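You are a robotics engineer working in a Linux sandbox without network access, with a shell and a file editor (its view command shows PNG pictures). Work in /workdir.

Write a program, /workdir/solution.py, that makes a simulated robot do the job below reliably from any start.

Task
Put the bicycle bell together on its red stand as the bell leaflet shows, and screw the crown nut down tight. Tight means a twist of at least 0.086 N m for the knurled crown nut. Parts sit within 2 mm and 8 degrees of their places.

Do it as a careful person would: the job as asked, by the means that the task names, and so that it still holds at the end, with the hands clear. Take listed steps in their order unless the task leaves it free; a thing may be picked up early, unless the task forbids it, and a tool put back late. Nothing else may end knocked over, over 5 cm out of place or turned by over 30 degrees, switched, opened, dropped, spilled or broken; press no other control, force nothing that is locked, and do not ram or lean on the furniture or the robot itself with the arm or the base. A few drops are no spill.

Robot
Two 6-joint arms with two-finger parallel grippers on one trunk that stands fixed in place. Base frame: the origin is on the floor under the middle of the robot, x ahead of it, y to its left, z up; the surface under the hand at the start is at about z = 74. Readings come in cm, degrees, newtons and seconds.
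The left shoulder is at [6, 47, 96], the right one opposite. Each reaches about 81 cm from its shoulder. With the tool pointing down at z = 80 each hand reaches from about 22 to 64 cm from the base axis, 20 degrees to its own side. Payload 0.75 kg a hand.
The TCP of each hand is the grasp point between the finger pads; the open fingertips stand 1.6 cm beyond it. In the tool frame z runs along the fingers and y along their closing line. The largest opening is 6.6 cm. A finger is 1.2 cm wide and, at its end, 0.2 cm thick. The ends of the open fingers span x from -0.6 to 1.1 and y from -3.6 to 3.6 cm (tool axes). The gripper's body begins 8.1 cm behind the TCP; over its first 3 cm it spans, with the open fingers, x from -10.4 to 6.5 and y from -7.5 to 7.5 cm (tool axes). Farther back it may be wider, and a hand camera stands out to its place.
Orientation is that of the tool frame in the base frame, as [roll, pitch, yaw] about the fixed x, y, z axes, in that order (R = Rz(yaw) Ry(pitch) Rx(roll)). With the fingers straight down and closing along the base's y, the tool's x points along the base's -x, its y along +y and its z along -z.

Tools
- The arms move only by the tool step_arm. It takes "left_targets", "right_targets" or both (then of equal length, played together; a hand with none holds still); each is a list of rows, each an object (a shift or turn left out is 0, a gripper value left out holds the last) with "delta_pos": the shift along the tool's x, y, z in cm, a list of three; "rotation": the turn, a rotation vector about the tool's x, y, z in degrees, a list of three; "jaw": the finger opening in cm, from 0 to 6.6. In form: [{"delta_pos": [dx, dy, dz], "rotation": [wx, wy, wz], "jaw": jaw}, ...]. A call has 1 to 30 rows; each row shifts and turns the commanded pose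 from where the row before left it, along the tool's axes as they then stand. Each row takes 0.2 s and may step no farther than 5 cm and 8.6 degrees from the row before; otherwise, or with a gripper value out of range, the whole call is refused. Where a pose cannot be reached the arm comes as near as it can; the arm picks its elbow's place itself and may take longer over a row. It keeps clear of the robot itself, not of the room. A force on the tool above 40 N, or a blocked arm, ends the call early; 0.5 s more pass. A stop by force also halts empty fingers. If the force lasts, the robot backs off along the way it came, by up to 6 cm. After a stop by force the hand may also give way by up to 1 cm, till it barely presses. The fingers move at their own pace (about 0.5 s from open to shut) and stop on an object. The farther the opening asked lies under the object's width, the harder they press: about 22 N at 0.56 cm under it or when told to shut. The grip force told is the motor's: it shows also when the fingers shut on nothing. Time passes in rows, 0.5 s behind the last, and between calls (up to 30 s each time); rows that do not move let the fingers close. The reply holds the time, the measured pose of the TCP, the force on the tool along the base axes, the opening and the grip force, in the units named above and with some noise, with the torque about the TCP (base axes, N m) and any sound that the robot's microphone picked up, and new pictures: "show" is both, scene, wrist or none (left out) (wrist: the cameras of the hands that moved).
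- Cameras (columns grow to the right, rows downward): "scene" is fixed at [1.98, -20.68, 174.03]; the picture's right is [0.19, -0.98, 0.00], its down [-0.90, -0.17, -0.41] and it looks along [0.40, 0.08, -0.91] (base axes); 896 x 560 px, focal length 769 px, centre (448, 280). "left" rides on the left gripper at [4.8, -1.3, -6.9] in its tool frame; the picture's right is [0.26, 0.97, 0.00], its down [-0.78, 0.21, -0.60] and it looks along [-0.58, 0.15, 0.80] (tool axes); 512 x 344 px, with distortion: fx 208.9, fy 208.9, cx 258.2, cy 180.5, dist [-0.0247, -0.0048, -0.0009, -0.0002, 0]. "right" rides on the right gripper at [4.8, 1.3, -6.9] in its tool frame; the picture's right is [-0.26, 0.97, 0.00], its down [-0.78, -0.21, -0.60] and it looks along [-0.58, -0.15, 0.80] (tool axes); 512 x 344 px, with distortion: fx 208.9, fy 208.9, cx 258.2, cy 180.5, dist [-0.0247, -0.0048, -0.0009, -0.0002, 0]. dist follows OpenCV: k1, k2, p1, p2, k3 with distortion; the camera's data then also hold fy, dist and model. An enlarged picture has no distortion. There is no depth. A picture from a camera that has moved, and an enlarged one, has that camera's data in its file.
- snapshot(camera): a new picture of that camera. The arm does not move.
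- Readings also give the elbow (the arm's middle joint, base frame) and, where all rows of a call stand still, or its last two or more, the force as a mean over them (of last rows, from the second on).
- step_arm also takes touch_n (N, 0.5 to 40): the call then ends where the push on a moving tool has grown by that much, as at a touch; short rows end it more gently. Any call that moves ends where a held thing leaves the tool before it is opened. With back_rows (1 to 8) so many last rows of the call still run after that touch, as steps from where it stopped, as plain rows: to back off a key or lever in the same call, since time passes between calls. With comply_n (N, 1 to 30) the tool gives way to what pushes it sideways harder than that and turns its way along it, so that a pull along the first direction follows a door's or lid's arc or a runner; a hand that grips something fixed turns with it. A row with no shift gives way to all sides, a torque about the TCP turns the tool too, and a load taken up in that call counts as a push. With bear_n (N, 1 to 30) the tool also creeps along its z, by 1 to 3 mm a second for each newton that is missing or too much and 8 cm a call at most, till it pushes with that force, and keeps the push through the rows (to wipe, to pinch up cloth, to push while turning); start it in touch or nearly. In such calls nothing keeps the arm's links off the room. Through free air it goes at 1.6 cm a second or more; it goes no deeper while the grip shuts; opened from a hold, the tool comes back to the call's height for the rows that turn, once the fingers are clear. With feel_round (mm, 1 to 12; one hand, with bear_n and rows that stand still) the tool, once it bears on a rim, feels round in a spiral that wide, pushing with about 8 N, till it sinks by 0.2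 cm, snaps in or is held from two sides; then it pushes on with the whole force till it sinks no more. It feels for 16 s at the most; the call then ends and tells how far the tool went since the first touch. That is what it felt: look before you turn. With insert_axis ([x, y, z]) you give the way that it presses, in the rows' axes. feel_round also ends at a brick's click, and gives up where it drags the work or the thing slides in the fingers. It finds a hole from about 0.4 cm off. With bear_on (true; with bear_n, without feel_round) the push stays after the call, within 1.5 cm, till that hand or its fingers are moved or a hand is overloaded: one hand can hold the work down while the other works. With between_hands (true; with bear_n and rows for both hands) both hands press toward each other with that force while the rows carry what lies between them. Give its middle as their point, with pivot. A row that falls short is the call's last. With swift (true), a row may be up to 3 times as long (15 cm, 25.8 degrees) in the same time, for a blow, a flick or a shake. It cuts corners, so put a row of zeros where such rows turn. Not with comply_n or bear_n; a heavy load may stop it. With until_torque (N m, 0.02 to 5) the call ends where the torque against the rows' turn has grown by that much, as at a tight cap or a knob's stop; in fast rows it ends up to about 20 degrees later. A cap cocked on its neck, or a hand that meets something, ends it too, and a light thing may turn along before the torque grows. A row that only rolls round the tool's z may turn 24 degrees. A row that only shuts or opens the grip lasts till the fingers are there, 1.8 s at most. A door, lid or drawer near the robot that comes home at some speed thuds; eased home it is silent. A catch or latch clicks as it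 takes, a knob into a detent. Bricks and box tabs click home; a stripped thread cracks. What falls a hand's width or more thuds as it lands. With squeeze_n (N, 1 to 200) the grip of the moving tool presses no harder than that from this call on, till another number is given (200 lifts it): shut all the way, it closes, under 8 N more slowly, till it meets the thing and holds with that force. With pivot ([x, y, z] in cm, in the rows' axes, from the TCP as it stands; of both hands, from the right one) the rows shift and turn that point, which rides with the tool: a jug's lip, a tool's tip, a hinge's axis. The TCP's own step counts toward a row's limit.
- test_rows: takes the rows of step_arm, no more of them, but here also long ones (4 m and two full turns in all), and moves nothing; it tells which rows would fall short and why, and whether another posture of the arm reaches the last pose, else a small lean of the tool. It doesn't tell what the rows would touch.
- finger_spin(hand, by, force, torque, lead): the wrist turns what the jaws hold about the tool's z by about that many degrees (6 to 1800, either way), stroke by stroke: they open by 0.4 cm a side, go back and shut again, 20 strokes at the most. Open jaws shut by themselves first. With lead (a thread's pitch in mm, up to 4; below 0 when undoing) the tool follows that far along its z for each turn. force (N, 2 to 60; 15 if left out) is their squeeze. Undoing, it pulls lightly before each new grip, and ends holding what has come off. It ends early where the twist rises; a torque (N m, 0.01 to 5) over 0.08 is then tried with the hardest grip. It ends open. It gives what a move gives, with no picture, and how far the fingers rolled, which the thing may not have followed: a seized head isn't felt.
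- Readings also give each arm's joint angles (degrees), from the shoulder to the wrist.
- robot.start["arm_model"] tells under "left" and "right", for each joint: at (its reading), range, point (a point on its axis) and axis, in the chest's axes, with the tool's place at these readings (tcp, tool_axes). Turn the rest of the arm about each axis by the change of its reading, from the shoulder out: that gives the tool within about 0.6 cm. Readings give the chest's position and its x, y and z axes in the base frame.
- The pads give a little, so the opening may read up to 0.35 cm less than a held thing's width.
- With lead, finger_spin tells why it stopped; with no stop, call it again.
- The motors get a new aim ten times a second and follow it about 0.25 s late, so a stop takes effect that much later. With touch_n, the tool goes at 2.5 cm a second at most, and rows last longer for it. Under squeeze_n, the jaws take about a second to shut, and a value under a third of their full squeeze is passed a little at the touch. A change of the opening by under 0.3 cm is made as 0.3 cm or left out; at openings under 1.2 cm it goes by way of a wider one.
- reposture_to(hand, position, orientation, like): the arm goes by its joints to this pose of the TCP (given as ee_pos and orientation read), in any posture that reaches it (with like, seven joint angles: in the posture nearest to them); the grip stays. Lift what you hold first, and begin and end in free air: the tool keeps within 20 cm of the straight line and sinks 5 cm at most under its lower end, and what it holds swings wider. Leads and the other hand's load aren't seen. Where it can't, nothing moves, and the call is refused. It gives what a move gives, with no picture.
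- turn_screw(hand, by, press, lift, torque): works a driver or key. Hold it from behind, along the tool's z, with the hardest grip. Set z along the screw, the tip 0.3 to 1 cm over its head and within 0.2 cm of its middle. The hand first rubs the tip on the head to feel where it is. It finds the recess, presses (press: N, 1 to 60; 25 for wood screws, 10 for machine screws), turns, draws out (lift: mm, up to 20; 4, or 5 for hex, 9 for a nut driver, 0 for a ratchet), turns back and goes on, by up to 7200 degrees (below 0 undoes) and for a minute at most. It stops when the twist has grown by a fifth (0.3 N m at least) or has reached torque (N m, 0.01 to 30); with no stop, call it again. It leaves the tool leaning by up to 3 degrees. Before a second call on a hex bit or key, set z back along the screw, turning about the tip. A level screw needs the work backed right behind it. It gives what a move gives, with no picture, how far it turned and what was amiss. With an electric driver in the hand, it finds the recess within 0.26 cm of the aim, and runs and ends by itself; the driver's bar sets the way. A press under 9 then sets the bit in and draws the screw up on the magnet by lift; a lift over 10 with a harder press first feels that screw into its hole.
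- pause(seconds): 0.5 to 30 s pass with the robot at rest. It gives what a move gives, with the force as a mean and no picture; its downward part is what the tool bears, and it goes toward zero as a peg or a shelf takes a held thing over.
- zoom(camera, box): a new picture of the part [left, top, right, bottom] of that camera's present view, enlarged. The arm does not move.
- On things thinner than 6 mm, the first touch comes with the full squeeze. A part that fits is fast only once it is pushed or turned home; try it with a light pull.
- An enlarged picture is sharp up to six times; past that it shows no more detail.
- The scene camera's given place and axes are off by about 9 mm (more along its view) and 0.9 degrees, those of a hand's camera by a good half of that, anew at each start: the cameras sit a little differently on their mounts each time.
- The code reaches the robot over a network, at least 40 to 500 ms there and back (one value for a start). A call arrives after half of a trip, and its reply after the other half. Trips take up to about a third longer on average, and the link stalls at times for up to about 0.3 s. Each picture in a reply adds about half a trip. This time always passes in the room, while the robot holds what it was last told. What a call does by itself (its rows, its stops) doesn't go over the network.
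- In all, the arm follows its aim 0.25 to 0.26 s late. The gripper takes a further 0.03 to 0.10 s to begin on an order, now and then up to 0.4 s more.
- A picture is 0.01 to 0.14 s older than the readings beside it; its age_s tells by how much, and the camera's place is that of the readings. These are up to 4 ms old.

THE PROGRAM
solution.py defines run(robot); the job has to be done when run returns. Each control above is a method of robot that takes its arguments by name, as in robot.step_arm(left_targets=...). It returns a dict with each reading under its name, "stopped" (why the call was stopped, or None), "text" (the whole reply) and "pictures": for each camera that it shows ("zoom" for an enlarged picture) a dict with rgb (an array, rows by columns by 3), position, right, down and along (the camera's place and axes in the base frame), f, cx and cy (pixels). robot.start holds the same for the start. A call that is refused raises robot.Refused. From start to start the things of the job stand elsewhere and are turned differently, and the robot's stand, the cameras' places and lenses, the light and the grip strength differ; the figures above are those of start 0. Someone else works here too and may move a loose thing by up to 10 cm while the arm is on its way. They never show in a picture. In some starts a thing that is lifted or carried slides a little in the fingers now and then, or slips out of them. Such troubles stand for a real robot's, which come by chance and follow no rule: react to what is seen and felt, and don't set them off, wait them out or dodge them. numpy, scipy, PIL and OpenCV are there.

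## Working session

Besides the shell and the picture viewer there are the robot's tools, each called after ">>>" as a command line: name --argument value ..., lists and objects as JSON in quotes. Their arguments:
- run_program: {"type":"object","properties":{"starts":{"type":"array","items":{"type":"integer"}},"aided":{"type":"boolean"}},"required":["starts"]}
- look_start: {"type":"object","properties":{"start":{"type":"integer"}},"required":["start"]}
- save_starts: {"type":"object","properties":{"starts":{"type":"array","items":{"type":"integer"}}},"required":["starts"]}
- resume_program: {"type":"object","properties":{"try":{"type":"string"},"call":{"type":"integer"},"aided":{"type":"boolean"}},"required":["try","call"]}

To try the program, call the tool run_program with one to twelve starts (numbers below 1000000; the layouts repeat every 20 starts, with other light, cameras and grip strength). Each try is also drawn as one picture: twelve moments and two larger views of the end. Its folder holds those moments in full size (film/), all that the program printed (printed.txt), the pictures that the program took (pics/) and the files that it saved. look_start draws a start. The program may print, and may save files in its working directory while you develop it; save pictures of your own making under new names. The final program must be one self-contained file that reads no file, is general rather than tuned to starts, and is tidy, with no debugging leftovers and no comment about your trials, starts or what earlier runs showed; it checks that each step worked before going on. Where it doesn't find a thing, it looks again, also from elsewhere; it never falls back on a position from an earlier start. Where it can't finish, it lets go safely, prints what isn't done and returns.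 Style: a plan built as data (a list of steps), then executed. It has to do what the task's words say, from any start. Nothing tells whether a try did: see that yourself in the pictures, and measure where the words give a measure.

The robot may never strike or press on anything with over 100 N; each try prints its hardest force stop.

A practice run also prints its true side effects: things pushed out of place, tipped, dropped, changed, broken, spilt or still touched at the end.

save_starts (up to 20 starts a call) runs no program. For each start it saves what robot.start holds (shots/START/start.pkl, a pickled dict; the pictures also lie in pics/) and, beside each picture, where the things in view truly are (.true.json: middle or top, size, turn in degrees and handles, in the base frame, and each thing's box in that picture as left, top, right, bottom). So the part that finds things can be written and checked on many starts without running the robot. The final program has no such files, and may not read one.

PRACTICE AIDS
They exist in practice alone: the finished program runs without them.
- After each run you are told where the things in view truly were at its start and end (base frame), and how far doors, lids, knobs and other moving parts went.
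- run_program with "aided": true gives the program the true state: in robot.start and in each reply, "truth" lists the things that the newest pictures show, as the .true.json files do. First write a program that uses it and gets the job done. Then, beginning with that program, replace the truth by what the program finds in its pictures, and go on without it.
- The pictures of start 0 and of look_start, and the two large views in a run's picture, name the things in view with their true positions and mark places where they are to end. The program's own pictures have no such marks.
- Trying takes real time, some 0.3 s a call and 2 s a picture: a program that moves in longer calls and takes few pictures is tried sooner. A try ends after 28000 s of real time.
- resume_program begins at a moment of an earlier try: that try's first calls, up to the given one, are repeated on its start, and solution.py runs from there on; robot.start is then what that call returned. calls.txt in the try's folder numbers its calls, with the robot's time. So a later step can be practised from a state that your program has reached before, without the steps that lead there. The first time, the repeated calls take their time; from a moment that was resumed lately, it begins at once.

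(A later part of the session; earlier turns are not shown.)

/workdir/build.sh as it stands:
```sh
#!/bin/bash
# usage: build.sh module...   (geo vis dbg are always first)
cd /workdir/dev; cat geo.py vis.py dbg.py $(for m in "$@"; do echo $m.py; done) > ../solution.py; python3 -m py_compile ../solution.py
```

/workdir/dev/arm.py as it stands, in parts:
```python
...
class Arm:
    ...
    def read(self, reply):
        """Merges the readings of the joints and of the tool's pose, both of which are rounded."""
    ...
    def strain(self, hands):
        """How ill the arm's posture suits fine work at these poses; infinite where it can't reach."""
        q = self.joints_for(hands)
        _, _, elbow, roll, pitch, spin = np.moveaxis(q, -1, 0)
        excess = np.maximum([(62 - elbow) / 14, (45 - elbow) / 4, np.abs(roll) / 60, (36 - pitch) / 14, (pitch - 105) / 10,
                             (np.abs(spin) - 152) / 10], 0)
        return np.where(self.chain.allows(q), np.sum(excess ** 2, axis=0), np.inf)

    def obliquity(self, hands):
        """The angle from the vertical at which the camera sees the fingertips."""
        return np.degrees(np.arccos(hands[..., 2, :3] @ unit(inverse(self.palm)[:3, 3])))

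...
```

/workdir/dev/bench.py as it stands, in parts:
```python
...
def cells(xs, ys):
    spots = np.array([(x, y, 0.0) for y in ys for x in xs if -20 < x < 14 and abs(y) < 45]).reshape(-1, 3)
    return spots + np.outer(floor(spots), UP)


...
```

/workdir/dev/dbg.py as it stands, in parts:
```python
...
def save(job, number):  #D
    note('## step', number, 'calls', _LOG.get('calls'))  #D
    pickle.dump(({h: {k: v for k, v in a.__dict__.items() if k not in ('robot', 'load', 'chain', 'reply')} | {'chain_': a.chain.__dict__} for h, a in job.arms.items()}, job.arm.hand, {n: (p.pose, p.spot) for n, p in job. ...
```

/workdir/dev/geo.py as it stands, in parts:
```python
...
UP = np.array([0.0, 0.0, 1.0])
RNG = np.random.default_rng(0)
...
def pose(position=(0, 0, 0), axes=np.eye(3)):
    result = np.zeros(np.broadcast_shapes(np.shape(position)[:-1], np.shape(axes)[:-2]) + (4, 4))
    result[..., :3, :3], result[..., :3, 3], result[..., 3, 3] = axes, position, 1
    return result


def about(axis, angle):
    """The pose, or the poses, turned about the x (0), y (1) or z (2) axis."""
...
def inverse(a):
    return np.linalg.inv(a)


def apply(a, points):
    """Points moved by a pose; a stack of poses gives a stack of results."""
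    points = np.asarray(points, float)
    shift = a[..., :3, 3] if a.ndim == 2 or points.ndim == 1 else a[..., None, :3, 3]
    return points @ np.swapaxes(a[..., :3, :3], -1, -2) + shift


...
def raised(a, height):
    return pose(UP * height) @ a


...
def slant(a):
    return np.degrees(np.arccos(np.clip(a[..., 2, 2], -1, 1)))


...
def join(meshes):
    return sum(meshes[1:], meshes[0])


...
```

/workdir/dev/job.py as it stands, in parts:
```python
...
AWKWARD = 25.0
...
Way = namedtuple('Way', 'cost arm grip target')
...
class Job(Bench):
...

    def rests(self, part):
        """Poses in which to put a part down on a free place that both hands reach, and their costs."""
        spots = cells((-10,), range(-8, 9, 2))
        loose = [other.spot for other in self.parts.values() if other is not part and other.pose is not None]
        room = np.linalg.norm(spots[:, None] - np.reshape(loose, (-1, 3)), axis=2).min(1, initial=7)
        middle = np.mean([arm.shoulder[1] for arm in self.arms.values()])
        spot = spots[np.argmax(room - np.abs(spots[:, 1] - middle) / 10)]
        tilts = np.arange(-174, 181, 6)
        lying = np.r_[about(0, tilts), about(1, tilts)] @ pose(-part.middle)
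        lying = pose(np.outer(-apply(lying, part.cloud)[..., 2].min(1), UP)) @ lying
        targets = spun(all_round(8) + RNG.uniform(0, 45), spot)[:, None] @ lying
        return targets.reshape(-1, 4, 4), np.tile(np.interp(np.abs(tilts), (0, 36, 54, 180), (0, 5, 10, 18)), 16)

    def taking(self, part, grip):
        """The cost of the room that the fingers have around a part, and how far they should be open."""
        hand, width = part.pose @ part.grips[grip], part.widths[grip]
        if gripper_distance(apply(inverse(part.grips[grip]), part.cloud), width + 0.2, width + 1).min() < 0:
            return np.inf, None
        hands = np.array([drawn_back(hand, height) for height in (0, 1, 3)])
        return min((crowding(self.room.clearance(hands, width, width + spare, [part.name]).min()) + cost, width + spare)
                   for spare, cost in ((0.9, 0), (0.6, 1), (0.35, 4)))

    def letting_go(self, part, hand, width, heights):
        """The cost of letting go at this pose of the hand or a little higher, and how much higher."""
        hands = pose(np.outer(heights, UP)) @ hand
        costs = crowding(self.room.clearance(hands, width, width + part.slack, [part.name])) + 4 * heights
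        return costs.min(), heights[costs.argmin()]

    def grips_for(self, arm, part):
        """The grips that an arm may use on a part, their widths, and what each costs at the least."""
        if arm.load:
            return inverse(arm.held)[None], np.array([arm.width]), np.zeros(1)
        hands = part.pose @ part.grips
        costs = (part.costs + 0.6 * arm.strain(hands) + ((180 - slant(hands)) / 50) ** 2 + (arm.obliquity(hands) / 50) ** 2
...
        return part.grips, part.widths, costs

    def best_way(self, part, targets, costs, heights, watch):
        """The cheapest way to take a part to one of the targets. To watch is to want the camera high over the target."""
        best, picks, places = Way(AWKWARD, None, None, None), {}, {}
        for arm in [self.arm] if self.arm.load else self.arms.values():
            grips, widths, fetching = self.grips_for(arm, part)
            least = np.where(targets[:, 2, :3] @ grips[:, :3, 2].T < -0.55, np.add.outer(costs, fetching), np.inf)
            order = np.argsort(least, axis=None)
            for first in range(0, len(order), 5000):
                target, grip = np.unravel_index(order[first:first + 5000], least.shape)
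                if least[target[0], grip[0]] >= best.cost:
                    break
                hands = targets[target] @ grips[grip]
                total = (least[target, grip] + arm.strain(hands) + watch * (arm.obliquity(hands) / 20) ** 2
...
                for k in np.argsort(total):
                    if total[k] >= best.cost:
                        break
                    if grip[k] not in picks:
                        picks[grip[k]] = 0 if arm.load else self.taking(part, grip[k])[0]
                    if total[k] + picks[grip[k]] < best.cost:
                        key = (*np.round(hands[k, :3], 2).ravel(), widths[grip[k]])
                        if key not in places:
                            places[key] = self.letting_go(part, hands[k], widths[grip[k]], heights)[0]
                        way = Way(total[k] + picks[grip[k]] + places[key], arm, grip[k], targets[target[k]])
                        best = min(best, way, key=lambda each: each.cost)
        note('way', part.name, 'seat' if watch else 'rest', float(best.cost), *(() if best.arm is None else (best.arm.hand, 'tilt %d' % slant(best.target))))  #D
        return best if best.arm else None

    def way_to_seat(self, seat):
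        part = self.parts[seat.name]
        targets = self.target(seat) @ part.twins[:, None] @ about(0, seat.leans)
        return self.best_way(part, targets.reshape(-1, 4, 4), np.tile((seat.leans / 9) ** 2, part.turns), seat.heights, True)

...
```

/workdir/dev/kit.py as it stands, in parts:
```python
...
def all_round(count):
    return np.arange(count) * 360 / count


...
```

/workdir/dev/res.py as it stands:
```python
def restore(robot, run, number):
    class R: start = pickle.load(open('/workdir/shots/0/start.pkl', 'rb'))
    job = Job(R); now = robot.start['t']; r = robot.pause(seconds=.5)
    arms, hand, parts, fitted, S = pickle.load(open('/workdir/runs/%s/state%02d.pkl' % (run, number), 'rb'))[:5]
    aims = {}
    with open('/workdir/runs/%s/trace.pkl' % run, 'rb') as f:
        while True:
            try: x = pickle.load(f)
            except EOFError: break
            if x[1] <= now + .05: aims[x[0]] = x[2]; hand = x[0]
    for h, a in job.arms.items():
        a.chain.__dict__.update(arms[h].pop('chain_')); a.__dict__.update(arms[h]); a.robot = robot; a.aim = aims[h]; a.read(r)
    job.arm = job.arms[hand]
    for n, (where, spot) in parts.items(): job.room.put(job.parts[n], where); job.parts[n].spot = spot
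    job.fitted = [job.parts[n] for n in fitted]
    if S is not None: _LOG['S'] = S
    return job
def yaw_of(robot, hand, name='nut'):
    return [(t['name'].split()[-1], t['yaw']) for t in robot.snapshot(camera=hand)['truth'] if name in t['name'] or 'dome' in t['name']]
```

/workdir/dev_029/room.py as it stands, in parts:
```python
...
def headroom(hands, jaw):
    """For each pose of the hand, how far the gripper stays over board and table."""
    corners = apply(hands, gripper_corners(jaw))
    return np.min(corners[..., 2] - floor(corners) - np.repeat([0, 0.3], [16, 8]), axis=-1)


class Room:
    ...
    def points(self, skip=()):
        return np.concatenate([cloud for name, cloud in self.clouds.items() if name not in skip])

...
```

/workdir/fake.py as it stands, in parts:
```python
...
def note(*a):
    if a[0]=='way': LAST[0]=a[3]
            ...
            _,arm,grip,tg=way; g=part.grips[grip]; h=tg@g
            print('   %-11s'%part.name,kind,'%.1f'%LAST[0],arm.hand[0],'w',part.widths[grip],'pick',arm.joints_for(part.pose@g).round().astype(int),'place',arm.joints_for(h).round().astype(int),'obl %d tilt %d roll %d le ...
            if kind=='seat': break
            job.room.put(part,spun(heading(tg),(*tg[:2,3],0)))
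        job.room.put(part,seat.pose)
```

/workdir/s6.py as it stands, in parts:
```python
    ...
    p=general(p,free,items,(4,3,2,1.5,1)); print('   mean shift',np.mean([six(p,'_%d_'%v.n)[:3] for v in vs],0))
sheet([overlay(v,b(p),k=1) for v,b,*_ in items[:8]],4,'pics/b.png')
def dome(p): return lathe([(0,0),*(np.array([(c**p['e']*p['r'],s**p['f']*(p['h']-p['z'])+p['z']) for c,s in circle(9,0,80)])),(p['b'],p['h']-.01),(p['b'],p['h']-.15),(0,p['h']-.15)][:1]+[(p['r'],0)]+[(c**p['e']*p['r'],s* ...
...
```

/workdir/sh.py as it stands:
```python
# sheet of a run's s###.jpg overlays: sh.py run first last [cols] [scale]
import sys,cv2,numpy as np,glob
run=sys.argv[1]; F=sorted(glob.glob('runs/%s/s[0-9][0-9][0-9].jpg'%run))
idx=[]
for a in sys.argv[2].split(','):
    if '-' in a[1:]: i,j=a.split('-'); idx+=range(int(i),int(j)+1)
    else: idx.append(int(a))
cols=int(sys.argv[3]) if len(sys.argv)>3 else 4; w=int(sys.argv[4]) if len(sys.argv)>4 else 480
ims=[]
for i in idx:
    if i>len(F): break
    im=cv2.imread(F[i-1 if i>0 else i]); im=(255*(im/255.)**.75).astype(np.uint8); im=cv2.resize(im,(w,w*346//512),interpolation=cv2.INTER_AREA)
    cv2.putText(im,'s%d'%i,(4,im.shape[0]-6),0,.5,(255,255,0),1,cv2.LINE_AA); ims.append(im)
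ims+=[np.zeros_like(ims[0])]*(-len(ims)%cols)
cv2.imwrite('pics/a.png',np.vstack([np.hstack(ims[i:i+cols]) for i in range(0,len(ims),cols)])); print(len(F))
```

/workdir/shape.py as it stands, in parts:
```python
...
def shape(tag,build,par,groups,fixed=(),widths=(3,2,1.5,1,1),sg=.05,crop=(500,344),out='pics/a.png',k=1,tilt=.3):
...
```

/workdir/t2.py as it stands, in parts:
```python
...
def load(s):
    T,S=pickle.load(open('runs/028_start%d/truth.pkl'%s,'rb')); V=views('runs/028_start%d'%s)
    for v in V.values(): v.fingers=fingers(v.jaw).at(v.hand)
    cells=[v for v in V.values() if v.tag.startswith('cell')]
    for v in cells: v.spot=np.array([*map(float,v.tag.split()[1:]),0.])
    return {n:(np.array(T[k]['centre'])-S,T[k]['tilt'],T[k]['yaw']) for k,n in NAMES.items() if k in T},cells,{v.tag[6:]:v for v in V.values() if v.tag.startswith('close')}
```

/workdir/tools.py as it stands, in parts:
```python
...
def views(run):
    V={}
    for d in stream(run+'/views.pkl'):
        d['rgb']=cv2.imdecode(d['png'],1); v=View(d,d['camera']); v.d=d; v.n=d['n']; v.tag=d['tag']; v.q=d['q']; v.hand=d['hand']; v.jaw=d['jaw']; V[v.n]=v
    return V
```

```bash
cd /workdir && python3 - <<'E'
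def sub(f,a,b):
    s=open(f).read(); assert s.count(a)==1,(f,a,s.count(a)); open(f,'w').write(s.replace(a,b))
def between(f,a,b,new):
    s=open(f).read(); i=s.index(a); j=s.index(b,i); open(f,'w').write(s[:i]+new+s[j:])
between('dev/job.py',"    def rests(self","    def taking(",'''    def free_spots(self, part):
        """A few places on the board with room for a part, and their costs, which are low where both hands reach."""
        spots = cells(range(-11, 10, 2), range(-20, 21, 2))
        things = self.room.points([part.name])
        room = cKDTree(things[things[:, 2] > 0.1, :2]).query(spots[:, :2])[0] - part.radius
        reach = np.max([np.linalg.norm((spots - arm.shoulder)[:, :2], axis=1) for arm in self.arms.values()], axis=0)
        costs = np.maximum(3.5 - room, 0) ** 2 + np.clip((reach - 56) / 4, 0, 3) + RNG.uniform(0, 0.3, len(spots))
        chosen = []
        for k in np.argsort(costs):
            if len(chosen) < 4 and all(np.linalg.norm(spots[k] - spots[other]) > 7 for other in chosen):
                chosen.append(k)
        return spots[chosen], costs[chosen]

    def rests(self, part):
        """Poses in which to put a part down, and their costs, which are high where it won't fall upright."""
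        spots, costs = self.free_spots(part)
        tilts = np.arange(-174, 181, 6)
        lying = np.r_[about(0, tilts), about(1, tilts)] @ pose(-part.middle)
        lying = pose(np.outer(-apply(lying, part.cloud)[..., 2].min(1), UP)) @ lying
        targets = pose(spots)[:, None, None] @ about(2, all_round(12) + RNG.uniform(0, 30))[:, None] @ lying
        costs = costs[:, None, None] + np.interp(slant(targets), (0, 36, 54, 180), (0, 5, 11, 18))
        return targets.reshape(-1, 4, 4), costs.ravel()

''')
between('dev/job.py',"    def grips_for(","    def best_way(",'''    def grips_for(self, arm, part):
        """The grips that an arm may use on a part: their numbers, poses, widths, and what each costs at the least."""
        if arm.load:
            return [None], inverse(arm.held)[None], np.array([arm.width]), np.zeros(1)
        hands = part.pose @ part.grips
        costs = (part.costs + 0.6 * arm.strain(hands) + ((180 - slant(hands)) / 50) ** 2 + (arm.obliquity(hands) / 50) ** 2
                 + 0.3 * (arm is not self.arm) + AWKWARD * (headroom(hands, part.widths.min()) < 0))
        numbers = np.flatnonzero(costs < AWKWARD)
        return numbers, part.grips[numbers], part.widths[numbers], costs[numbers]

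''')
between('dev/job.py',"    def best_way(","    def way_to_seat(",'''    def best_way(self, part, targets, costs, heights, watch):
        """The cheapest way to take a part to one of the targets. To watch is to want the camera high over the target."""
        best, picks, places = Way(AWKWARD, None, None, None), {None: 0}, {}
        for arm in [self.arm] if self.arm.load else self.arms.values():
            numbers, grips, widths, fetching = self.grips_for(arm, part)
            pairs = np.argwhere(targets[:, 2, :3] @ grips[:, :3, 2].T < -0.55)
            least = costs[pairs[:, 0]] + fetching[pairs[:, 1]]
            order = np.argsort(least)
            for first in range(0, len(order), 5000):
                batch = order[first:first + 5000]
                batch = batch[least[batch] + [picks.get(numbers[grip], 0) for grip in pairs[batch, 1]] < best.cost]
                if least[order[first]] >= best.cost:
                    break
                hands = targets[pairs[batch, 0]] @ grips[pairs[batch, 1]]
                totals = (least[batch] + arm.strain(hands) + watch * (arm.obliquity(hands) / 20) ** 2
                          + AWKWARD * (headroom(raised(hands, heights[-1]), widths.min()) < 0))
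                for k in np.argsort(totals):
                    if totals[k] >= best.cost:
                        break
                    target, grip = pairs[batch[k]]
                    if numbers[grip] not in picks:
                        picks[numbers[grip]] = self.taking(part, numbers[grip])[0]
                    cost, key = totals[k] + picks[numbers[grip]], (*np.round(hands[k, :3], 2).ravel(), widths[grip])
                    if cost < best.cost and key not in places:
                        places[key] = self.letting_go(part, hands[k], widths[grip], heights)[0]
                    if cost + places.get(key, 0) < best.cost:
                        best = Way(cost + places[key], arm, numbers[grip], targets[target])
        note('way', part.name, 'seat' if watch else 'rest', float(best.cost), *(() if best.arm is None else (best.arm.hand, 'tilt %d' % slant(best.target), best.target[:2, 3])))  #D
        return best if best.arm else None

''')
E
./build.sh arm kit find room cal bench job; export OMP_NUM_THREADS=1 OPENBLAS_NUM_THREADS=1; sed -i "s/'%.1fs'%(time.time()-t))/tg[:2,3].round(),'%.1fs'%(time.time()-t))/" fake.py; python3 fake.py spring 9 1 & python3 fake.py nut,lever 14 17; wait
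```

```text
start 14 [39. -9.]
   lever       seat 1.9 r w 1.49 pick [ 66  55  60 -15  77 -50] place [41 30 93 21 59 76] obl 12 tilt 17 roll 0 left 0 [0.32 0.08] [-2. -1.] 0.1s
   nut         REST 9.4 r w 1.6 pick [ 46  61  50 -27  69  48] place [ 69  55  68 -20  91 -11] obl 20 tilt 38 roll -10 left 36 [0.32 0.08] [-11.  -2.] 1.7s
   nut         seat 1.3 r w 1.6 pick [ 63  43  85  -9  69 -24] place [ 45  25  96  12  43 146] obl 12 tilt 17 roll 0 left 0 [0.32 0.08] [0. 0.] 2.5s
start 17 [44. 11.]
   lever       REST 6.0 r w 1.49 pick [ 19  42 100  71  38  61] place [  34   53   77   61   55 -114] obl 75 tilt 48 roll 0 left 0 [0.32 0.08] [  2. -14.] 0.1s
   lever       seat 1.6 r w 0.98 pick [  57   44   87  -38   30 -113] place [  61   48   64  -14   40 -154] obl 7 tilt 30 roll 0 left 0 [0.32 0.08] [-2. -1.] 0.1s
   nut         seat 1.0 l w 1.6 pick [ -32   53   64  -18   54 -114] place [-47  29  89  12  46 144] obl 12 tilt 17 roll 0 left 0 [0.32 0.08] [0. 0.] 0.5s
start 9 [44. -4.]
   spring      REST 14.9 r w 2.7 pick [  57   43   85    9   60 -137] place [ 59  51  66   5  59 133] obl 22 tilt 5 roll 0 left 90 [0.38 0.08] [-11.   6.] 2.1s
   spring      seat 4.1 r w 0.52 pick [  64   55   57   -9   68 -126] place [42 48 60 14 69 37] obl 21 tilt 13 roll 12 left 6 [0.67 0.08] [-0. -2.] 4.2s
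start 1 [44.  1.]
   spring      REST 0.8 l w 0.52 pick [-54  41  86   0  53   4] place [ -61   53   61    0   66 -140] obl 27 tilt 0 roll 0 left 0 [0.32 0.08] [-11.  -2.] 1.7s
   spring      seat 4.1 l w 0.52 pick [-52  43  88 -41  35 -99] place [-61  54  52  32  67 109] obl 3 tilt 30 roll -6 left 6 [1.41 0.08] [-0. -2.] 2.7s
```

```bash
cd /workdir && export OMP_NUM_THREADS=1 OPENBLAS_NUM_THREADS=1; sed -i "s/job.room.put(part,spun(heading(tg),(\*tg\[:2,3\],0)))/job.room.put(part,spun(heading(tg),(*tg[:2,3],0)) if slant(tg)<50 else tg)/" fake.py; python3 fake.py spring 9 9 9 | cut -c1-220
```

```text
start 9 [44. -4.]
   spring      REST 14.9 r w 2.7 pick [  57   43   85    9   60 -137] place [ 59  51  66   5  59 133] obl 22 tilt 5 roll 0 left 90 [0.38 0.08] [-11.   6.] 2.0s
   spring      REST 8.4 l w 2.7 pick [ -58   44   80   -2   50 -160] place [-47  44  98 -83  37 124] obl 75 tilt 48 roll 0 left 36 [1.16 0.17] [-11.   4.] 2.7s
   spring      seat 4.1 r w 0.52 pick [  63   55   57   -8   71 -103] place [42 48 60 14 69 37] obl 21 tilt 13 roll 12 left 6 [0.67 0.08] [-0. -2.] 4.8s
start 9 [44. -4.]
   spring      REST 15.0 r w 2.7 pick [  57   43   85    9   60 -137] place [ 59  51  67   4  58 139] obl 22 tilt 5 roll 0 left 90 [0.38 0.08] [-11.   6.] 2.1s
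   spring      REST 7.1 l w 2.7 pick [ -58   44   80   -3   50 -154] place [-42  50  85 -61  58 123] obl 75 tilt 48 roll 0 left 36 [0.91 0.17] [-11.   6.] 2.4s
   spring      seat 4.4 r w 0.52 pick [ 64  57  54  -6  70 -79] place [42 48 60 14 69 37] obl 21 tilt 13 roll 12 left 11 [0.56 0.08] [-0. -2.] 4.3s
start 9 [44. -4.]
   spring      REST 14.8 r w 2.7 pick [  57   43   85    9   60 -137] place [  67   46   78  -21   50 -102] obl 11 tilt 17 roll 0 left 78 [0.88 0.17] [-11.   4.] 2.0s
   spring      REST 8.0 l w 2.7 pick [-62  50  68   6  60 -67] place [-46  44  97 -81  39 124] obl 75 tilt 48 roll 0 left 36 [1.25 0.26] [-11.   4.] 2.8s
   spring      seat 4.1 r w 0.52 pick [  63   56   57   -8   72 -102] place [42 48 60 14 69 37] obl 21 tilt 13 roll 12 left 6 [0.67 0.08] [-0. -2.] 4.7s
```

```bash
cd /workdir && sed -i 's/\[p.name for p in job.fitted\]/[p.name for p in job.fitted]/' dev/dbg.py && sed -i 's/job.fitted = \[job.parts\[n\] for n in fitted\]/job.fitted = {job.parts[n] for n in fitted}/' dev/res.py && ./build.sh arm kit find room cal bench job && python3 -m pyflakes solution.py 2>/dev/null | head; rm -rf dev_033; cp -r dev dev_033
```

```text
(no output)
```

>>> run_program --starts '[409,417,402,407,411,415,410,416]' --aided true

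```text
start 409: the program ran to its end; ended at 1815 s after 1085 calls; force stops 0; side effects: none; picture: runs/033_start409/film.png
truly, at the start (base frame, cm): thumb lever middle [41.9, 15.3, 75.6], turned 164.0 degrees; return spring middle [29.2, -6.6, 74.3], turned 100.0 degrees; white gear middle [35.5, 7.5, 75.9], turned -90.0 degrees; brass pinion middle [35.5, 15.0, 76.0], turned -90.0 degrees; green rotor middle [43.5, 8.5, 76.2], turned -90.0 degrees; striker ring middle [43.8, 16.0, 75.9], turned -90.0 degrees; striker ring middle [50.6, 16.0, 75.9], turned -90.0 degrees; chrome dome middle [44.3, -16.4, 76.0], turned -107.0 degrees; knurled crown nut middle [28.8, -13.2, 74.6], turned 167.0 degrees; bell stand middle [44.0, -4.0, 79.7], turned -90.0 degrees; bell board middle [43.0, -4.0, 75.1], turned -90.0 degrees; bell leaflet middle [70.0, -31.5, 87.3], turned -90.0 degrees
truly, at the end (base frame, cm): thumb lever middle [41.4, -5.4, 81.8], turned -88.0 degrees; return spring middle [43.9, -5.7, 81.7], turned -180.0 degrees; white gear middle [43.8, -2.6, 81.5], turned -57.0 degrees; green rotor middle [43.9, -4.1, 82.5], turned -91.0 degrees; striker ring middle [43.9, -2.6, 82.5], turned -47.0 degrees; striker ring middle [43.8, -5.6, 82.5], turned 158.0 degrees; chrome dome middle [43.9, -4.0, 82.7], turned 93.0 degrees; knurled crown nut middle [43.9, -4.1, 84.4], turned -20.0 degrees; cage nut middle [54.0, -56.5, 76.1], turned -90.0 degrees; cage nut middle [54.0, -63.0, 76.1], turned -90.0 degrees; dust shield middle [60.5, -56.5, 75.9], turned -90.0 degrees; worn pulley middle [55.0, -70.5, 76.1], turned -90.0 degrees; dust shield middle [60.5, -63.0, 75.9], turned -90.0 degrees
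Setback (fit the spring): the fingers missed the spring
The bell is put together and its nut is tight.

start 417: the program ran to its end; ended at 1697 s after 1065 calls; force stops 0; side effects: none; picture: runs/033_start417/film.png
truly, at the start (base frame, cm): thumb lever middle [47.0, -18.3, 74.5], turned 36.0 degrees; return spring middle [37.7, 1.1, 75.2], turned -159.0 degrees; white gear middle [35.5, 22.5, 75.9], turned -90.0 degrees; brass pinion middle [35.5, 30.0, 76.0], turned -90.0 degrees; green rotor middle [43.5, 23.5, 76.2], turned -90.0 degrees; striker ring middle [43.8, 31.0, 75.9], turned -90.0 degrees; striker ring middle [50.6, 31.0, 75.9], turned -90.0 degrees; chrome dome middle [33.1, 7.4, 76.0], turned -59.0 degrees; knurled crown nut middle [52.5, 11.4, 75.5], turned -52.0 degrees; bell stand middle [44.0, 11.0, 79.7], turned -90.0 degrees; bell board middle [43.0, 11.0, 75.1], turned -90.0 degrees
truly, at the end (base frame, cm): thumb lever middle [41.5, 9.7, 81.8], turned -86.0 degrees; chrome dome middle [44.0, 11.1, 82.7], turned 146.0 degrees; knurled crown nut middle [44.0, 11.1, 84.4], turned -71.0 degrees; cage nut middle [54.0, -48.0, 76.1], turned -90.0 degrees; cage nut middle [54.0, -41.5, 76.1], turned -90.0 degrees; worn pulley middle [55.0, -55.5, 76.1], turned -90.0 degrees; pulley middle [55.5, -64.0, 76.1], turned -90.0 degrees; dust shield middle [60.5, -48.0, 75.9], turned -90.0 degrees; dust shield middle [60.5, -41.5, 75.9], turned -90.0 degrees; pulley middle [55.5, -72.0, 76.1], turned -90.0 degrees
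The bell is put together and its nut is tight.

start 402: the program ran to its end; ended at 1945 s after 1092 calls; force stops 0; side effects: none; picture: runs/033_start402/film.png
truly, at the start (base frame, cm): thumb lever middle [47.8, -31.8, 75.3], turned 126.0 degrees; return spring middle [52.2, -23.5, 75.2], turned -10.0 degrees; white gear middle [35.5, 7.5, 75.9], turned -90.0 degrees; brass pinion middle [35.5, 15.0, 76.0], turned -90.0 degrees; green rotor middle [43.5, 8.5, 76.2], turned -90.0 degrees; striker ring middle [43.8, 16.0, 75.9], turned -90.0 degrees; striker ring middle [50.6, 16.0, 75.9], turned -90.0 degrees; chrome dome middle [31.5, -28.1, 75.9], turned -7.0 degrees; knurled crown nut middle [47.6, 6.4, 75.5], turned 13.0 degrees; bell stand middle [44.0, -4.0, 79.7], turned -90.0 degrees; bell board middle [43.0, -4.0, 75.1], turned -90.0 degrees; folded orange t-shirt middle [72.5, 24.2, 77.1], turned -89.0 degrees; folded orange t-shirt middle [73.0, 24.8, 75.0], turned -91.0 degrees; orange t-shirt middle [73.7, 1.5, 76.6], its own corners (two of the hem, then the upper outer ends) [[71.4, 7.0, 74.6], [76.1, 4.5, 74.2], [70.3, 0.6, 74.1], [88.3, 1.7, 74.7]], the middle of its top edge [77.5, -2.4, 74.2], 20% lying open
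truly, at the end (base frame, cm): thumb lever middle [41.4, -5.5, 81.8], turned -88.0 degrees; chrome dome middle [43.9, -4.1, 82.7], turned -169.0 degrees; knurled crown nut middle [43.9, -4.1, 84.4], turned -54.0 degrees; cage nut middle [54.0, -56.5, 76.1], turned -90.0 degrees; cage nut middle [54.0, -63.0, 76.1], turned -90.0 degrees; dust shield middle [60.5, -56.5, 75.9], turned -90.0 degrees; worn pulley middle [55.0, -70.5, 76.1], turned -90.0 degrees; dust shield middle [60.5, -63.0, 75.9], turned -90.0 degrees
The bell is put together and its nut is tight.

start 407: the program ran to its end; ended at 2162 s after 1076 calls; force stops 0; side effects: none; picture: runs/033_start407/film.png
truly, at the start (base frame, cm): thumb lever middle [42.9, -19.5, 75.6], turned 160.0 degrees; return spring middle [51.6, 1.8, 74.9], turned -164.0 degrees; white gear middle [30.5, 17.5, 75.9], turned -90.0 degrees; brass pinion middle [30.5, 25.0, 76.0], turned -90.0 degrees; green rotor middle [38.5, 18.5, 76.2], turned -90.0 degrees; striker ring middle [38.8, 26.0, 75.9], turned -90.0 degrees; striker ring middle [45.6, 26.0, 75.9], turned -90.0 degrees; chrome dome middle [46.0, -7.4, 76.0], turned 126.0 degrees; knurled crown nut middle [49.8, -15.1, 75.5], turned -171.0 degrees; bell stand middle [39.0, 6.0, 79.7], turned -90.0 degrees; bell board middle [38.0, 6.0, 75.1], turned -90.0 degrees; bell leaflet middle [65.0, -21.5, 87.3], turned -90.0 degrees
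truly, at the end (base frame, cm): thumb lever middle [36.5, 4.7, 81.8], turned -88.0 degrees; chrome dome middle [39.0, 6.1, 82.7], turned 146.0 degrees; knurled crown nut middle [39.0, 6.1, 84.4], turned -142.0 degrees; cage nut middle [49.0, -46.5, 76.1], turned -90.0 degrees; cage nut middle [49.0, -53.0, 76.1], turned -90.0 degrees; worn pulley middle [50.0, -60.5, 76.1], turned -90.0 degrees; dust shield middle [55.5, -46.5, 75.9], turned -90.0 degrees; dust shield middle [55.5, -53.0, 75.9], turned -90.0 degrees; pulley middle [50.5, -69.0, 76.1], turned -90.0 degrees; dust shield middle [62.0, -46.5, 75.9], turned -90.0 degrees; dust shield middle [62.0, -53.0, 75.9], turned -90.0 degrees
The bell is put together and its nut is tight.

start 411: the program ran to its end; ended at 1833 s after 1101 calls; force stops 0; side effects: none; picture: runs/033_start411/film.png
truly, at the start (base frame, cm): thumb lever middle [52.1, 10.3, 75.6], turned -127.0 degrees; return spring middle [44.3, -29.9, 75.2], turned 75.0 degrees; white gear middle [35.5, 7.5, 75.9], turned -90.0 degrees; brass pinion middle [35.5, 15.0, 76.0], turned -90.0 degrees; green rotor middle [43.5, 8.5, 76.2], turned -90.0 degrees; striker ring middle [43.8, 16.0, 75.9], turned -90.0 degrees; striker ring middle [50.6, 16.0, 75.9], turned -90.0 degrees; chrome dome middle [51.2, -16.2, 76.0], turned 28.0 degrees; knurled crown nut middle [31.8, -2.5, 75.5], turned 26.0 degrees; bell stand middle [44.0, -4.0, 79.7], turned -90.0 degrees; bell board middle [43.0, -4.0, 75.1], turned -90.0 degrees
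truly, at the end (base frame, cm): thumb lever middle [41.4, -5.4, 81.8], turned -89.0 degrees; return spring middle [43.8, -5.8, 81.7], turned 0.0 degrees; white gear middle [43.8, -2.6, 81.5], turned -72.0 degrees; green rotor middle [43.9, -4.1, 82.5], turned -92.0 degrees; striker ring middle [43.9, -2.5, 82.5], turned -52.0 degrees; chrome dome middle [44.0, -4.1, 82.7], turned 28.0 degrees; knurled crown nut middle [43.9, -4.1, 84.4], turned 69.0 degrees; cage nut middle [54.0, -56.5, 76.1], turned -90.0 degrees; cage nut middle [54.0, -63.0, 76.1], turned -90.0 degrees; dust shield middle [60.5, -56.5, 75.9], turned -90.0 degrees; worn pulley middle [55.0, -70.5, 76.1], turned -90.0 degrees; dust shield middle [60.5, -63.0, 75.9], turned -90.0 degrees
Setback (fit the gear): the gear does not sit in its place
The bell is put together and its nut is tight.

start 415: the program ran to its end; ended at 1786 s after 1006 calls; force stops 0; side effects: none; picture: runs/033_start415/film.png
truly, at the start (base frame, cm): thumb lever middle [49.3, 13.0, 75.6], turned -156.0 degrees; return spring middle [32.1, -20.3, 75.2], turned -13.0 degrees; white gear middle [35.5, 7.5, 75.9], turned -90.0 degrees; brass pinion middle [35.5, 15.0, 76.0], turned -90.0 degrees; green rotor middle [43.5, 8.5, 76.2], turned -90.0 degrees; striker ring middle [43.8, 16.0, 75.9], turned -90.0 degrees; striker ring middle [50.6, 16.0, 75.9], turned -90.0 degrees; chrome dome middle [56.3, 2.8, 75.9], turned 71.0 degrees; knurled crown nut middle [50.6, -17.0, 75.5], turned -35.0 degrees; bell stand middle [44.0, -4.0, 79.7], turned -90.0 degrees; bell board middle [43.0, -4.0, 75.1], turned -90.0 degrees; bell leaflet middle [70.0, -31.5, 87.3], turned -90.0 degrees
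truly, at the end (base frame, cm): thumb lever middle [41.4, -5.5, 81.8], turned -90.0 degrees; chrome dome middle [43.9, -4.2, 82.7], turned 25.0 degrees; knurled crown nut middle [43.9, -4.2, 84.4], turned -58.0 degrees; cage nut middle [54.0, -56.5, 76.1], turned -90.0 degrees; cage nut middle [54.0, -63.0, 76.1], turned -90.0 degrees; dust shield middle [60.5, -56.5, 75.9], turned -90.0 degrees; worn pulley middle [55.0, -70.5, 76.1], turned -90.0 degrees; dust shield middle [60.5, -63.0, 75.9], turned -90.0 degrees
The bell is put together and its nut is tight.

start 410: the program ran to its end; ended at 980 s after 479 calls; force stops 0; side effects: none; picture: runs/033_start410/film.png
truly, at the start (base frame, cm): thumb lever middle [41.2, -15.7, 75.6], turned -110.0 degrees; return spring middle [31.0, -6.1, 75.2], turned 13.0 degrees; white gear middle [35.5, 7.5, 75.9], turned -90.0 degrees; brass pinion middle [35.5, 15.0, 76.0], turned -90.0 degrees; green rotor middle [43.5, 8.5, 76.2], turned -90.0 degrees; striker ring middle [43.8, 16.0, 75.9], turned -90.0 degrees; striker ring middle [50.6, 16.0, 75.9], turned -90.0 degrees; chrome dome middle [31.7, -34.1, 75.1], turned -58.0 degrees; knurled crown nut middle [35.9, -19.0, 76.4], turned -169.0 degrees; bell stand middle [44.0, -4.0, 79.7], turned -90.0 degrees; bell board middle [43.0, -4.0, 75.1], turned -90.0 degrees
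truly, at the end (base frame, cm): thumb lever middle [41.6, -5.4, 81.8], turned -90.0 degrees; return spring middle [43.7, -4.7, 81.7], turned -43.0 degrees; white gear middle [35.5, 7.5, 75.9], turned -90.0 degrees; brass pinion middle [35.5, 15.0, 76.0], turned -90.0 degrees; green rotor middle [43.5, 8.5, 76.2], turned -90.0 degrees; striker ring middle [43.8, 16.0, 75.9], turned -90.0 degrees; striker ring middle [50.6, 16.0, 75.9], turned -90.0 degrees; chrome dome middle [31.7, -34.1, 75.1], turned -58.0 degrees; knurled crown nut middle [35.9, -19.0, 76.4], turned -169.0 degrees; cage nut middle [54.0, -56.5, 76.1], turned -90.0 degrees; cage nut middle [54.0, -63.0, 76.1], turned -90.0 degrees; dust shield middle [60.5, -56.5, 75.9], turned -90.0 degrees; worn pulley middle [55.0, -70.5, 76.1], turned -90.0 degrees; dust shield middle [60.5, -63.0, 75.9], turned -90.0 degrees
Setback (fit the spring): the spring is not where it was expected
Setback (fit the spring): the fingers missed the spring
Setback (fit the spring): the fingers missed the spring
Setback (fit the spring): the spring is not where it was expected
Setback (fit the spring): the spring is not where it was expected
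Setback (fit the spring): the spring is not where it was expected
Not done: fit the spring, check the lever, fit the gear, fit the pinion, fit the rotor, fit the first ring, check the rotor, fit the second ring, check the rotor again, fit the dome, start the nut, screw the nut down tight

start 416: the program ran to its end; ended at 2297 s after 1159 calls; force stops 0; side effects: none; picture: runs/033_start416/film.png
truly, at the start (base frame, cm): thumb lever middle [43.5, -25.6, 75.5], turned -2.0 degrees; return spring middle [52.3, -26.1, 74.3], turned -144.0 degrees; white gear middle [40.5, 12.5, 75.9], turned -90.0 degrees; brass pinion middle [40.5, 20.0, 76.0], turned -90.0 degrees; green rotor middle [48.5, 13.5, 76.2], turned -90.0 degrees; striker ring middle [48.8, 21.0, 75.9], turned -90.0 degrees; striker ring middle [55.6, 21.0, 75.9], turned -90.0 degrees; chrome dome middle [36.1, 6.0, 76.0], turned -169.0 degrees; knurled crown nut middle [36.8, -16.9, 75.5], turned -153.0 degrees; bell stand middle [49.0, 1.0, 79.7], turned -90.0 degrees; bell board middle [48.0, 1.0, 75.1], turned -90.0 degrees
truly, at the end (base frame, cm): thumb lever middle [46.5, -0.3, 81.8], turned -89.0 degrees; chrome dome middle [49.0, 1.1, 82.7], turned 55.0 degrees; knurled crown nut middle [49.0, 1.0, 84.4], turned -60.0 degrees; cage nut middle [59.0, -51.5, 76.1], turned -90.0 degrees; cage nut middle [59.0, -58.0, 76.1], turned -90.0 degrees; worn pulley middle [60.0, -65.5, 76.1], turned -90.0 degrees
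The bell is put together and its nut is tight.
```

```bash
cd /workdir; sed -n '/===== spring/,$p' runs/033_start410/log.txt | cut -c1-175 | head -75
```

```text
[465 47] ===== spring
[465 48] way spring seat 4.390 right tilt 6 [-0.108 -1.616]
[475 49] pick spring right q [54. 40. 83.  7. 62. 31.] w 0.520 tool z [-0.105  0.104 -0.989] y [0.    0.995 0.105]
[475 49] look spring 0.37/0.39 n198 [ 0.031 -0.    -0.028 -0.039  0.066  0.236]
[480 49] look spring 0.32/0.32 n220 [ 0.016  0.011 -0.007 -0.032  0.041  0.014]
[523 49]    settled 22 slides left 3 aims 8 s 40 [-0.03  -0.049 -0.017  0.016 -0.117  0.052]
[527 49] gripped spring 0.470 11.100 [ 0.001 -0.009 -0.006  0.117  0.067  0.158]
[531 49] held spring 0.54/0.56 n162 [-0.032  0.02  -0.002  0.071  0.338  0.78 ] jaw 0.470
[531 49] way spring seat 2.960 right tilt 6 [-0.108 -1.616]
[538 51] drift 0.53/0.55 n710 [-0.025 -0.032  0.125 -0.073  0.325  0.138]
[538 51] held spring 0.50/0.52 n169 [-0.006  0.024  0.018 -0.093 -1.801 -1.283] jaw 0.470
[538 51] hover q [42. 49. 54. 12. 77. 33.] oblique 24 release 0.080 0.569 moved 0.063
[542 51]    settled 1 slides left 3 aims 0 s 1 [-0.018  0.022 -0.027  0.155  0.19  -0.295]
[542 51] held spring 0.39/0.49 n168 [-0.131 -0.05   0.215  0.003 -2.301 -1.383] jaw 0.470
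[549 51]    settled 3 slides left 3 aims 1 s 4 [-0.012  0.004 -0.05   0.135  0.124  0.047]
[549 51] held spring 0.45/0.46 n169 [ 0.004  0.001 -0.004  0.767 -0.165  0.09 ] jaw 0.470
[602 51]    settled 24 slides left 0 aims 5 s 50 [ 0.043  0.027 -0.029  1.29  -0.02  -0.081]
[602 51] held spring 0.45/0.46 n170 [ 0.006  0.004  0.001  0.242  0.244 -0.277] jaw 0.470
[602 51] engaged [-0.051 -0.024  0.029]
[605 51]    settled 1 slides left 1 aims 0 s 1 [ 0.046  0.007 -0.043  0.127 -0.232  0.094]
[607 51] released 0.940 [ 0.088 -0.009  0.043  0.113 -0.174 -0.078]
[615 52] drift 0.60/0.60 n739 [ 0.033 -0.018  0.05   0.075  0.075  0.148]
[615 53] look spring 0.11/0.15 n180 [-0.011  0.018  0.053 -0.372 -1.563  6.768]
[615 53] SETBACK fit the spring the spring is not where it was expected
[624 53] ===== spring
[633 58] EXAMINE spring merits [0.451 0.475] score 0.444 [-0.412 -2.156  6.974] tilt 121 yaw 9 low 6.53 sights 1.00 | 7.8 t121 z6.53, 6.8 t61 z6.51, 6.3 t60 z6.85, 4.5 t62 z6.
[633 58]       truth return spring [-0.4 -2.1  6.7] yaw 0.000 tilt 112
[633 58] way spring seat 25.000
[633 59] way spring rest 11.323 right tilt 42 [-11.106  -3.846]
[651 59] pick spring right q [39. 30. 96. 46. 33. 91.] w 2.700 tool z [-0.    -0.995 -0.105] y [ 1. -0.  0.]
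[651 60] look spring 0.31/0.42 n156 [ -0.035   0.054  -0.087 -15.864  -2.306   0.867]
[660 60] look spring 0.27/0.30 n180 [ 0.033 -0.013 -0.026 -0.387  0.046  0.973]
[673 60]    settled 6 slides left 3 aims 2 s 10 [-0.038  0.011 -0.043  0.018  0.087  0.007]
[678 60] gripped spring 0.400 1.400 [-0.319  0.576 -0.092 -0.606 -0.213  0.229]
[680 60] SETBACK fit the spring the fingers missed the spring
[686 60] ===== spring
[698 65] EXAMINE spring merits [0.424 0.402] score 0.321 [-0.164 -1.309  7.627] tilt 70 yaw 0 low 6.53 sights 0.68 | 5.1 t70 z6.53, 4.7 t65 z6.60, 4.6 t111 z6.53, 4.5 t69 z6.9
[698 65]       truth return spring [-0.3 -0.7  6.8] yaw -44.000 tilt 85
[698 66] way spring seat 25.000
[698 70] way spring rest 11.763 right tilt 36 [-10.914  -6.14 ]
[714 70] pick spring right q [31. 51. 62. 48. 80. 47.] w 0.520 tool z [ 0.     0.995 -0.105] y [0.    0.105 0.995]
[714 70] look spring 0.37/0.41 n118 [ 0.074  0.21   0.07  -0.836 -1.805  2.536]
[719 71] look spring 0.21/0.43 n152 [ 0.064  0.082 -0.003 -7.812  8.411 -1.464]
[767 71]    settled 24 slides left 0 aims 7 s 45 [-0.139  0.146 -0.118  0.184 -0.097  0.579]
[771 71] gripped spring 0.000 0.100 [ 0.041  0.086 -0.116 -0.167 -0.082 -0.145]
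[772 71] SETBACK fit the spring the fingers missed the spring
[778 71] ===== spring
[787 78] EXAMINE spring merits [0.49  0.482] score 0.382 [-0.765 -0.626  7.893] tilt 70 yaw 61 low 6.60 sights 1.00 | 6.1 t70 z6.60, 5.9 t79 z6.78, 5.7 t77 z6.89, 4.2 t70 z6.5
[787 78]       truth return spring [-0.3 -0.7  6.8] yaw -43.000 tilt 85
[787 78] way spring seat 25.000
[787 81] way spring rest 9.224 right tilt 36 [-10.879  -4.111]
[804 81] pick spring right q [ 40.  49.  51.  18.  84. 161.] w 0.520 tool z [ 0.951 -0.032 -0.307] y [-0.    -0.995  0.105]
[804 81] look spring 0.20/0.18 n111 [ 0.096 -0.05  -0.021  0.404  0.324  0.138]
[804 81] SETBACK fit the spring the spring is not where it was expected
[811 81] ===== spring
[826 88] EXAMINE spring merits [0.425 0.474] score 0.317 [-0.48  -1.378  7.842] tilt 62 yaw 21 low 6.60 sights 0.85 | 4.9 t62 z6.60, 4.5 t62 z6.60, 4.1 t77 z6.72, 3.7 t63 z6.6
[826 88]       truth return spring [-0.3 -0.7  6.8] yaw -43.000 tilt 85
[826 89] way spring seat 25.000
[826 90] way spring rest 5.988 left tilt 24 [-10.944   4.099]
[853 90] pick spring left q [-54.  47.  56.  -1.  55.  92.] w 0.520 tool z [ 0.866 -0.    -0.5  ] y [-0. -1.  0.]
[853 91] look spring 0.18/0.19 n124 [ 0.141  0.178 -0.102 -1.997 -1.47  -2.303]
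[853 91] SETBACK fit the spring the spring is not where it was expected
[860 91] ===== spring
[885 97] EXAMINE spring merits [0.437 0.434] score 0.255 [-0.294 -0.692  7.081] tilt 78 yaw 130 low 6.60 sights 0.86 | 3.5 t78 z6.60, 3.5 t67 z6.60, 3.2 t97 z6.60, 3.2 t68 z6.
[885 97]       truth return spring [-0.3 -0.7  6.8] yaw -43.000 tilt 85
[932 101] leads spring 0.58 [-0.4 -0.8  6.2] 0.58 [-0.1 -1.2  7. ] 0.51 [-10.2 -10.9   0. ] 0.44 [4.  4.4 2. ] 0.42 [ 3.1 -6.   2. ]
[945 106] EXAMINE spring merits [0.429 0.419] score 0.291 [ 0.048 -1.389  6.695] tilt 25 yaw 155 low 6.24 sights 1.00 | 5.2 t25 z6.24, 4.9 t86 z6.53, 4.3 t86 z6.29, 4.1 t64 z6
[945 106]       truth return spring [-0.3 -0.7  6.8] yaw -43.000 tilt 85
[945 108] way spring seat 4.736 right tilt 3 [-0.108 -1.616]
[959 108] pick spring right q [36. 48. 60. 31. 77. 41.] w 0.520 tool z [ 0.5    0.091 -0.861] y [-0.    -0.995 -0.105]
[959 109] look spring 0.21/0.27 n194 [  0.166   0.314  -0.128  -1.672   1.136 -13.839]
[966 110] look spring 0.20/0.23 n195 [ 0.016  0.038 -0.007 -0.116  0.223  0.134]
[966 110] SETBACK fit the spring the spring is not where it was expected
```

```bash
cd /workdir && cat > sidx.py <<'E'
# index of the overlay pictures by time: sidx.py run t0 t1 -> numbers
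import sys,re
run,t0,t1=sys.argv[1],int(sys.argv[2]),int(sys.argv[3])
import pickle,glob,os
n=0;out=[]
for l in open('runs/%s/log.txt'%run):
    m=re.match(r'\[(\d+) \d+\] +(\S+)',l)
    if not m: continue
    t,k=int(m[1]),m[2]
    c={'look':1,'held':1,'drift':1,'EXAMINE':2}.get(k,0)
    out+= [t]*c
F=len(glob.glob('runs/%s/s[0-9][0-9][0-9].jpg'%run)); off=F-len(out)
print(','.join(str(i+1+off) for i,t in enumerate(out) if t0<=t<=t1))
E
python3 sh.py 033_start410 $(python3 sidx.py 033_start410 527 634) 4 460; cat > raw.py <<'E'
# raw views by time: raw.py run t0 t1 [cols] [w]
import sys,pickle,cv2,numpy as np
run,t0,t1=sys.argv[1],float(sys.argv[2]),float(sys.argv[3]); cols=int(sys.argv[4]) if len(sys.argv)>4 else 3; w=int(sys.argv[5]) if len(sys.argv)>5 else 512
f=open('runs/%s/views.pkl'%run,'rb'); ims=[]
while True:
    try: d=pickle.load(f)
    except EOFError: break
    if t0<=d['t']<=t1:
        im=cv2.imdecode(d['png'],1)[:,:,::-1]; im=(255*(im/255.)**.75).astype(np.uint8); im=cv2.resize(im,(w,w*346//512),interpolation=cv2.INTER_CUBIC)
        cv2.putText(im,'%d t%d'%(d['n'],d['t']),(4,im.shape[0]-6),0,.5,(255,255,0),1,cv2.LINE_AA); ims.append(im)
ims+=[np.zeros_like(ims[0])]*(-len(ims)%cols)
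cv2.imwrite('pics/b.png',np.vstack([np.hstack(ims[i:i+cols]) for i in range(0,len(ims),cols)]))
E
python3 raw.py 033_start410 602 606 2 700
```

```text
73
```

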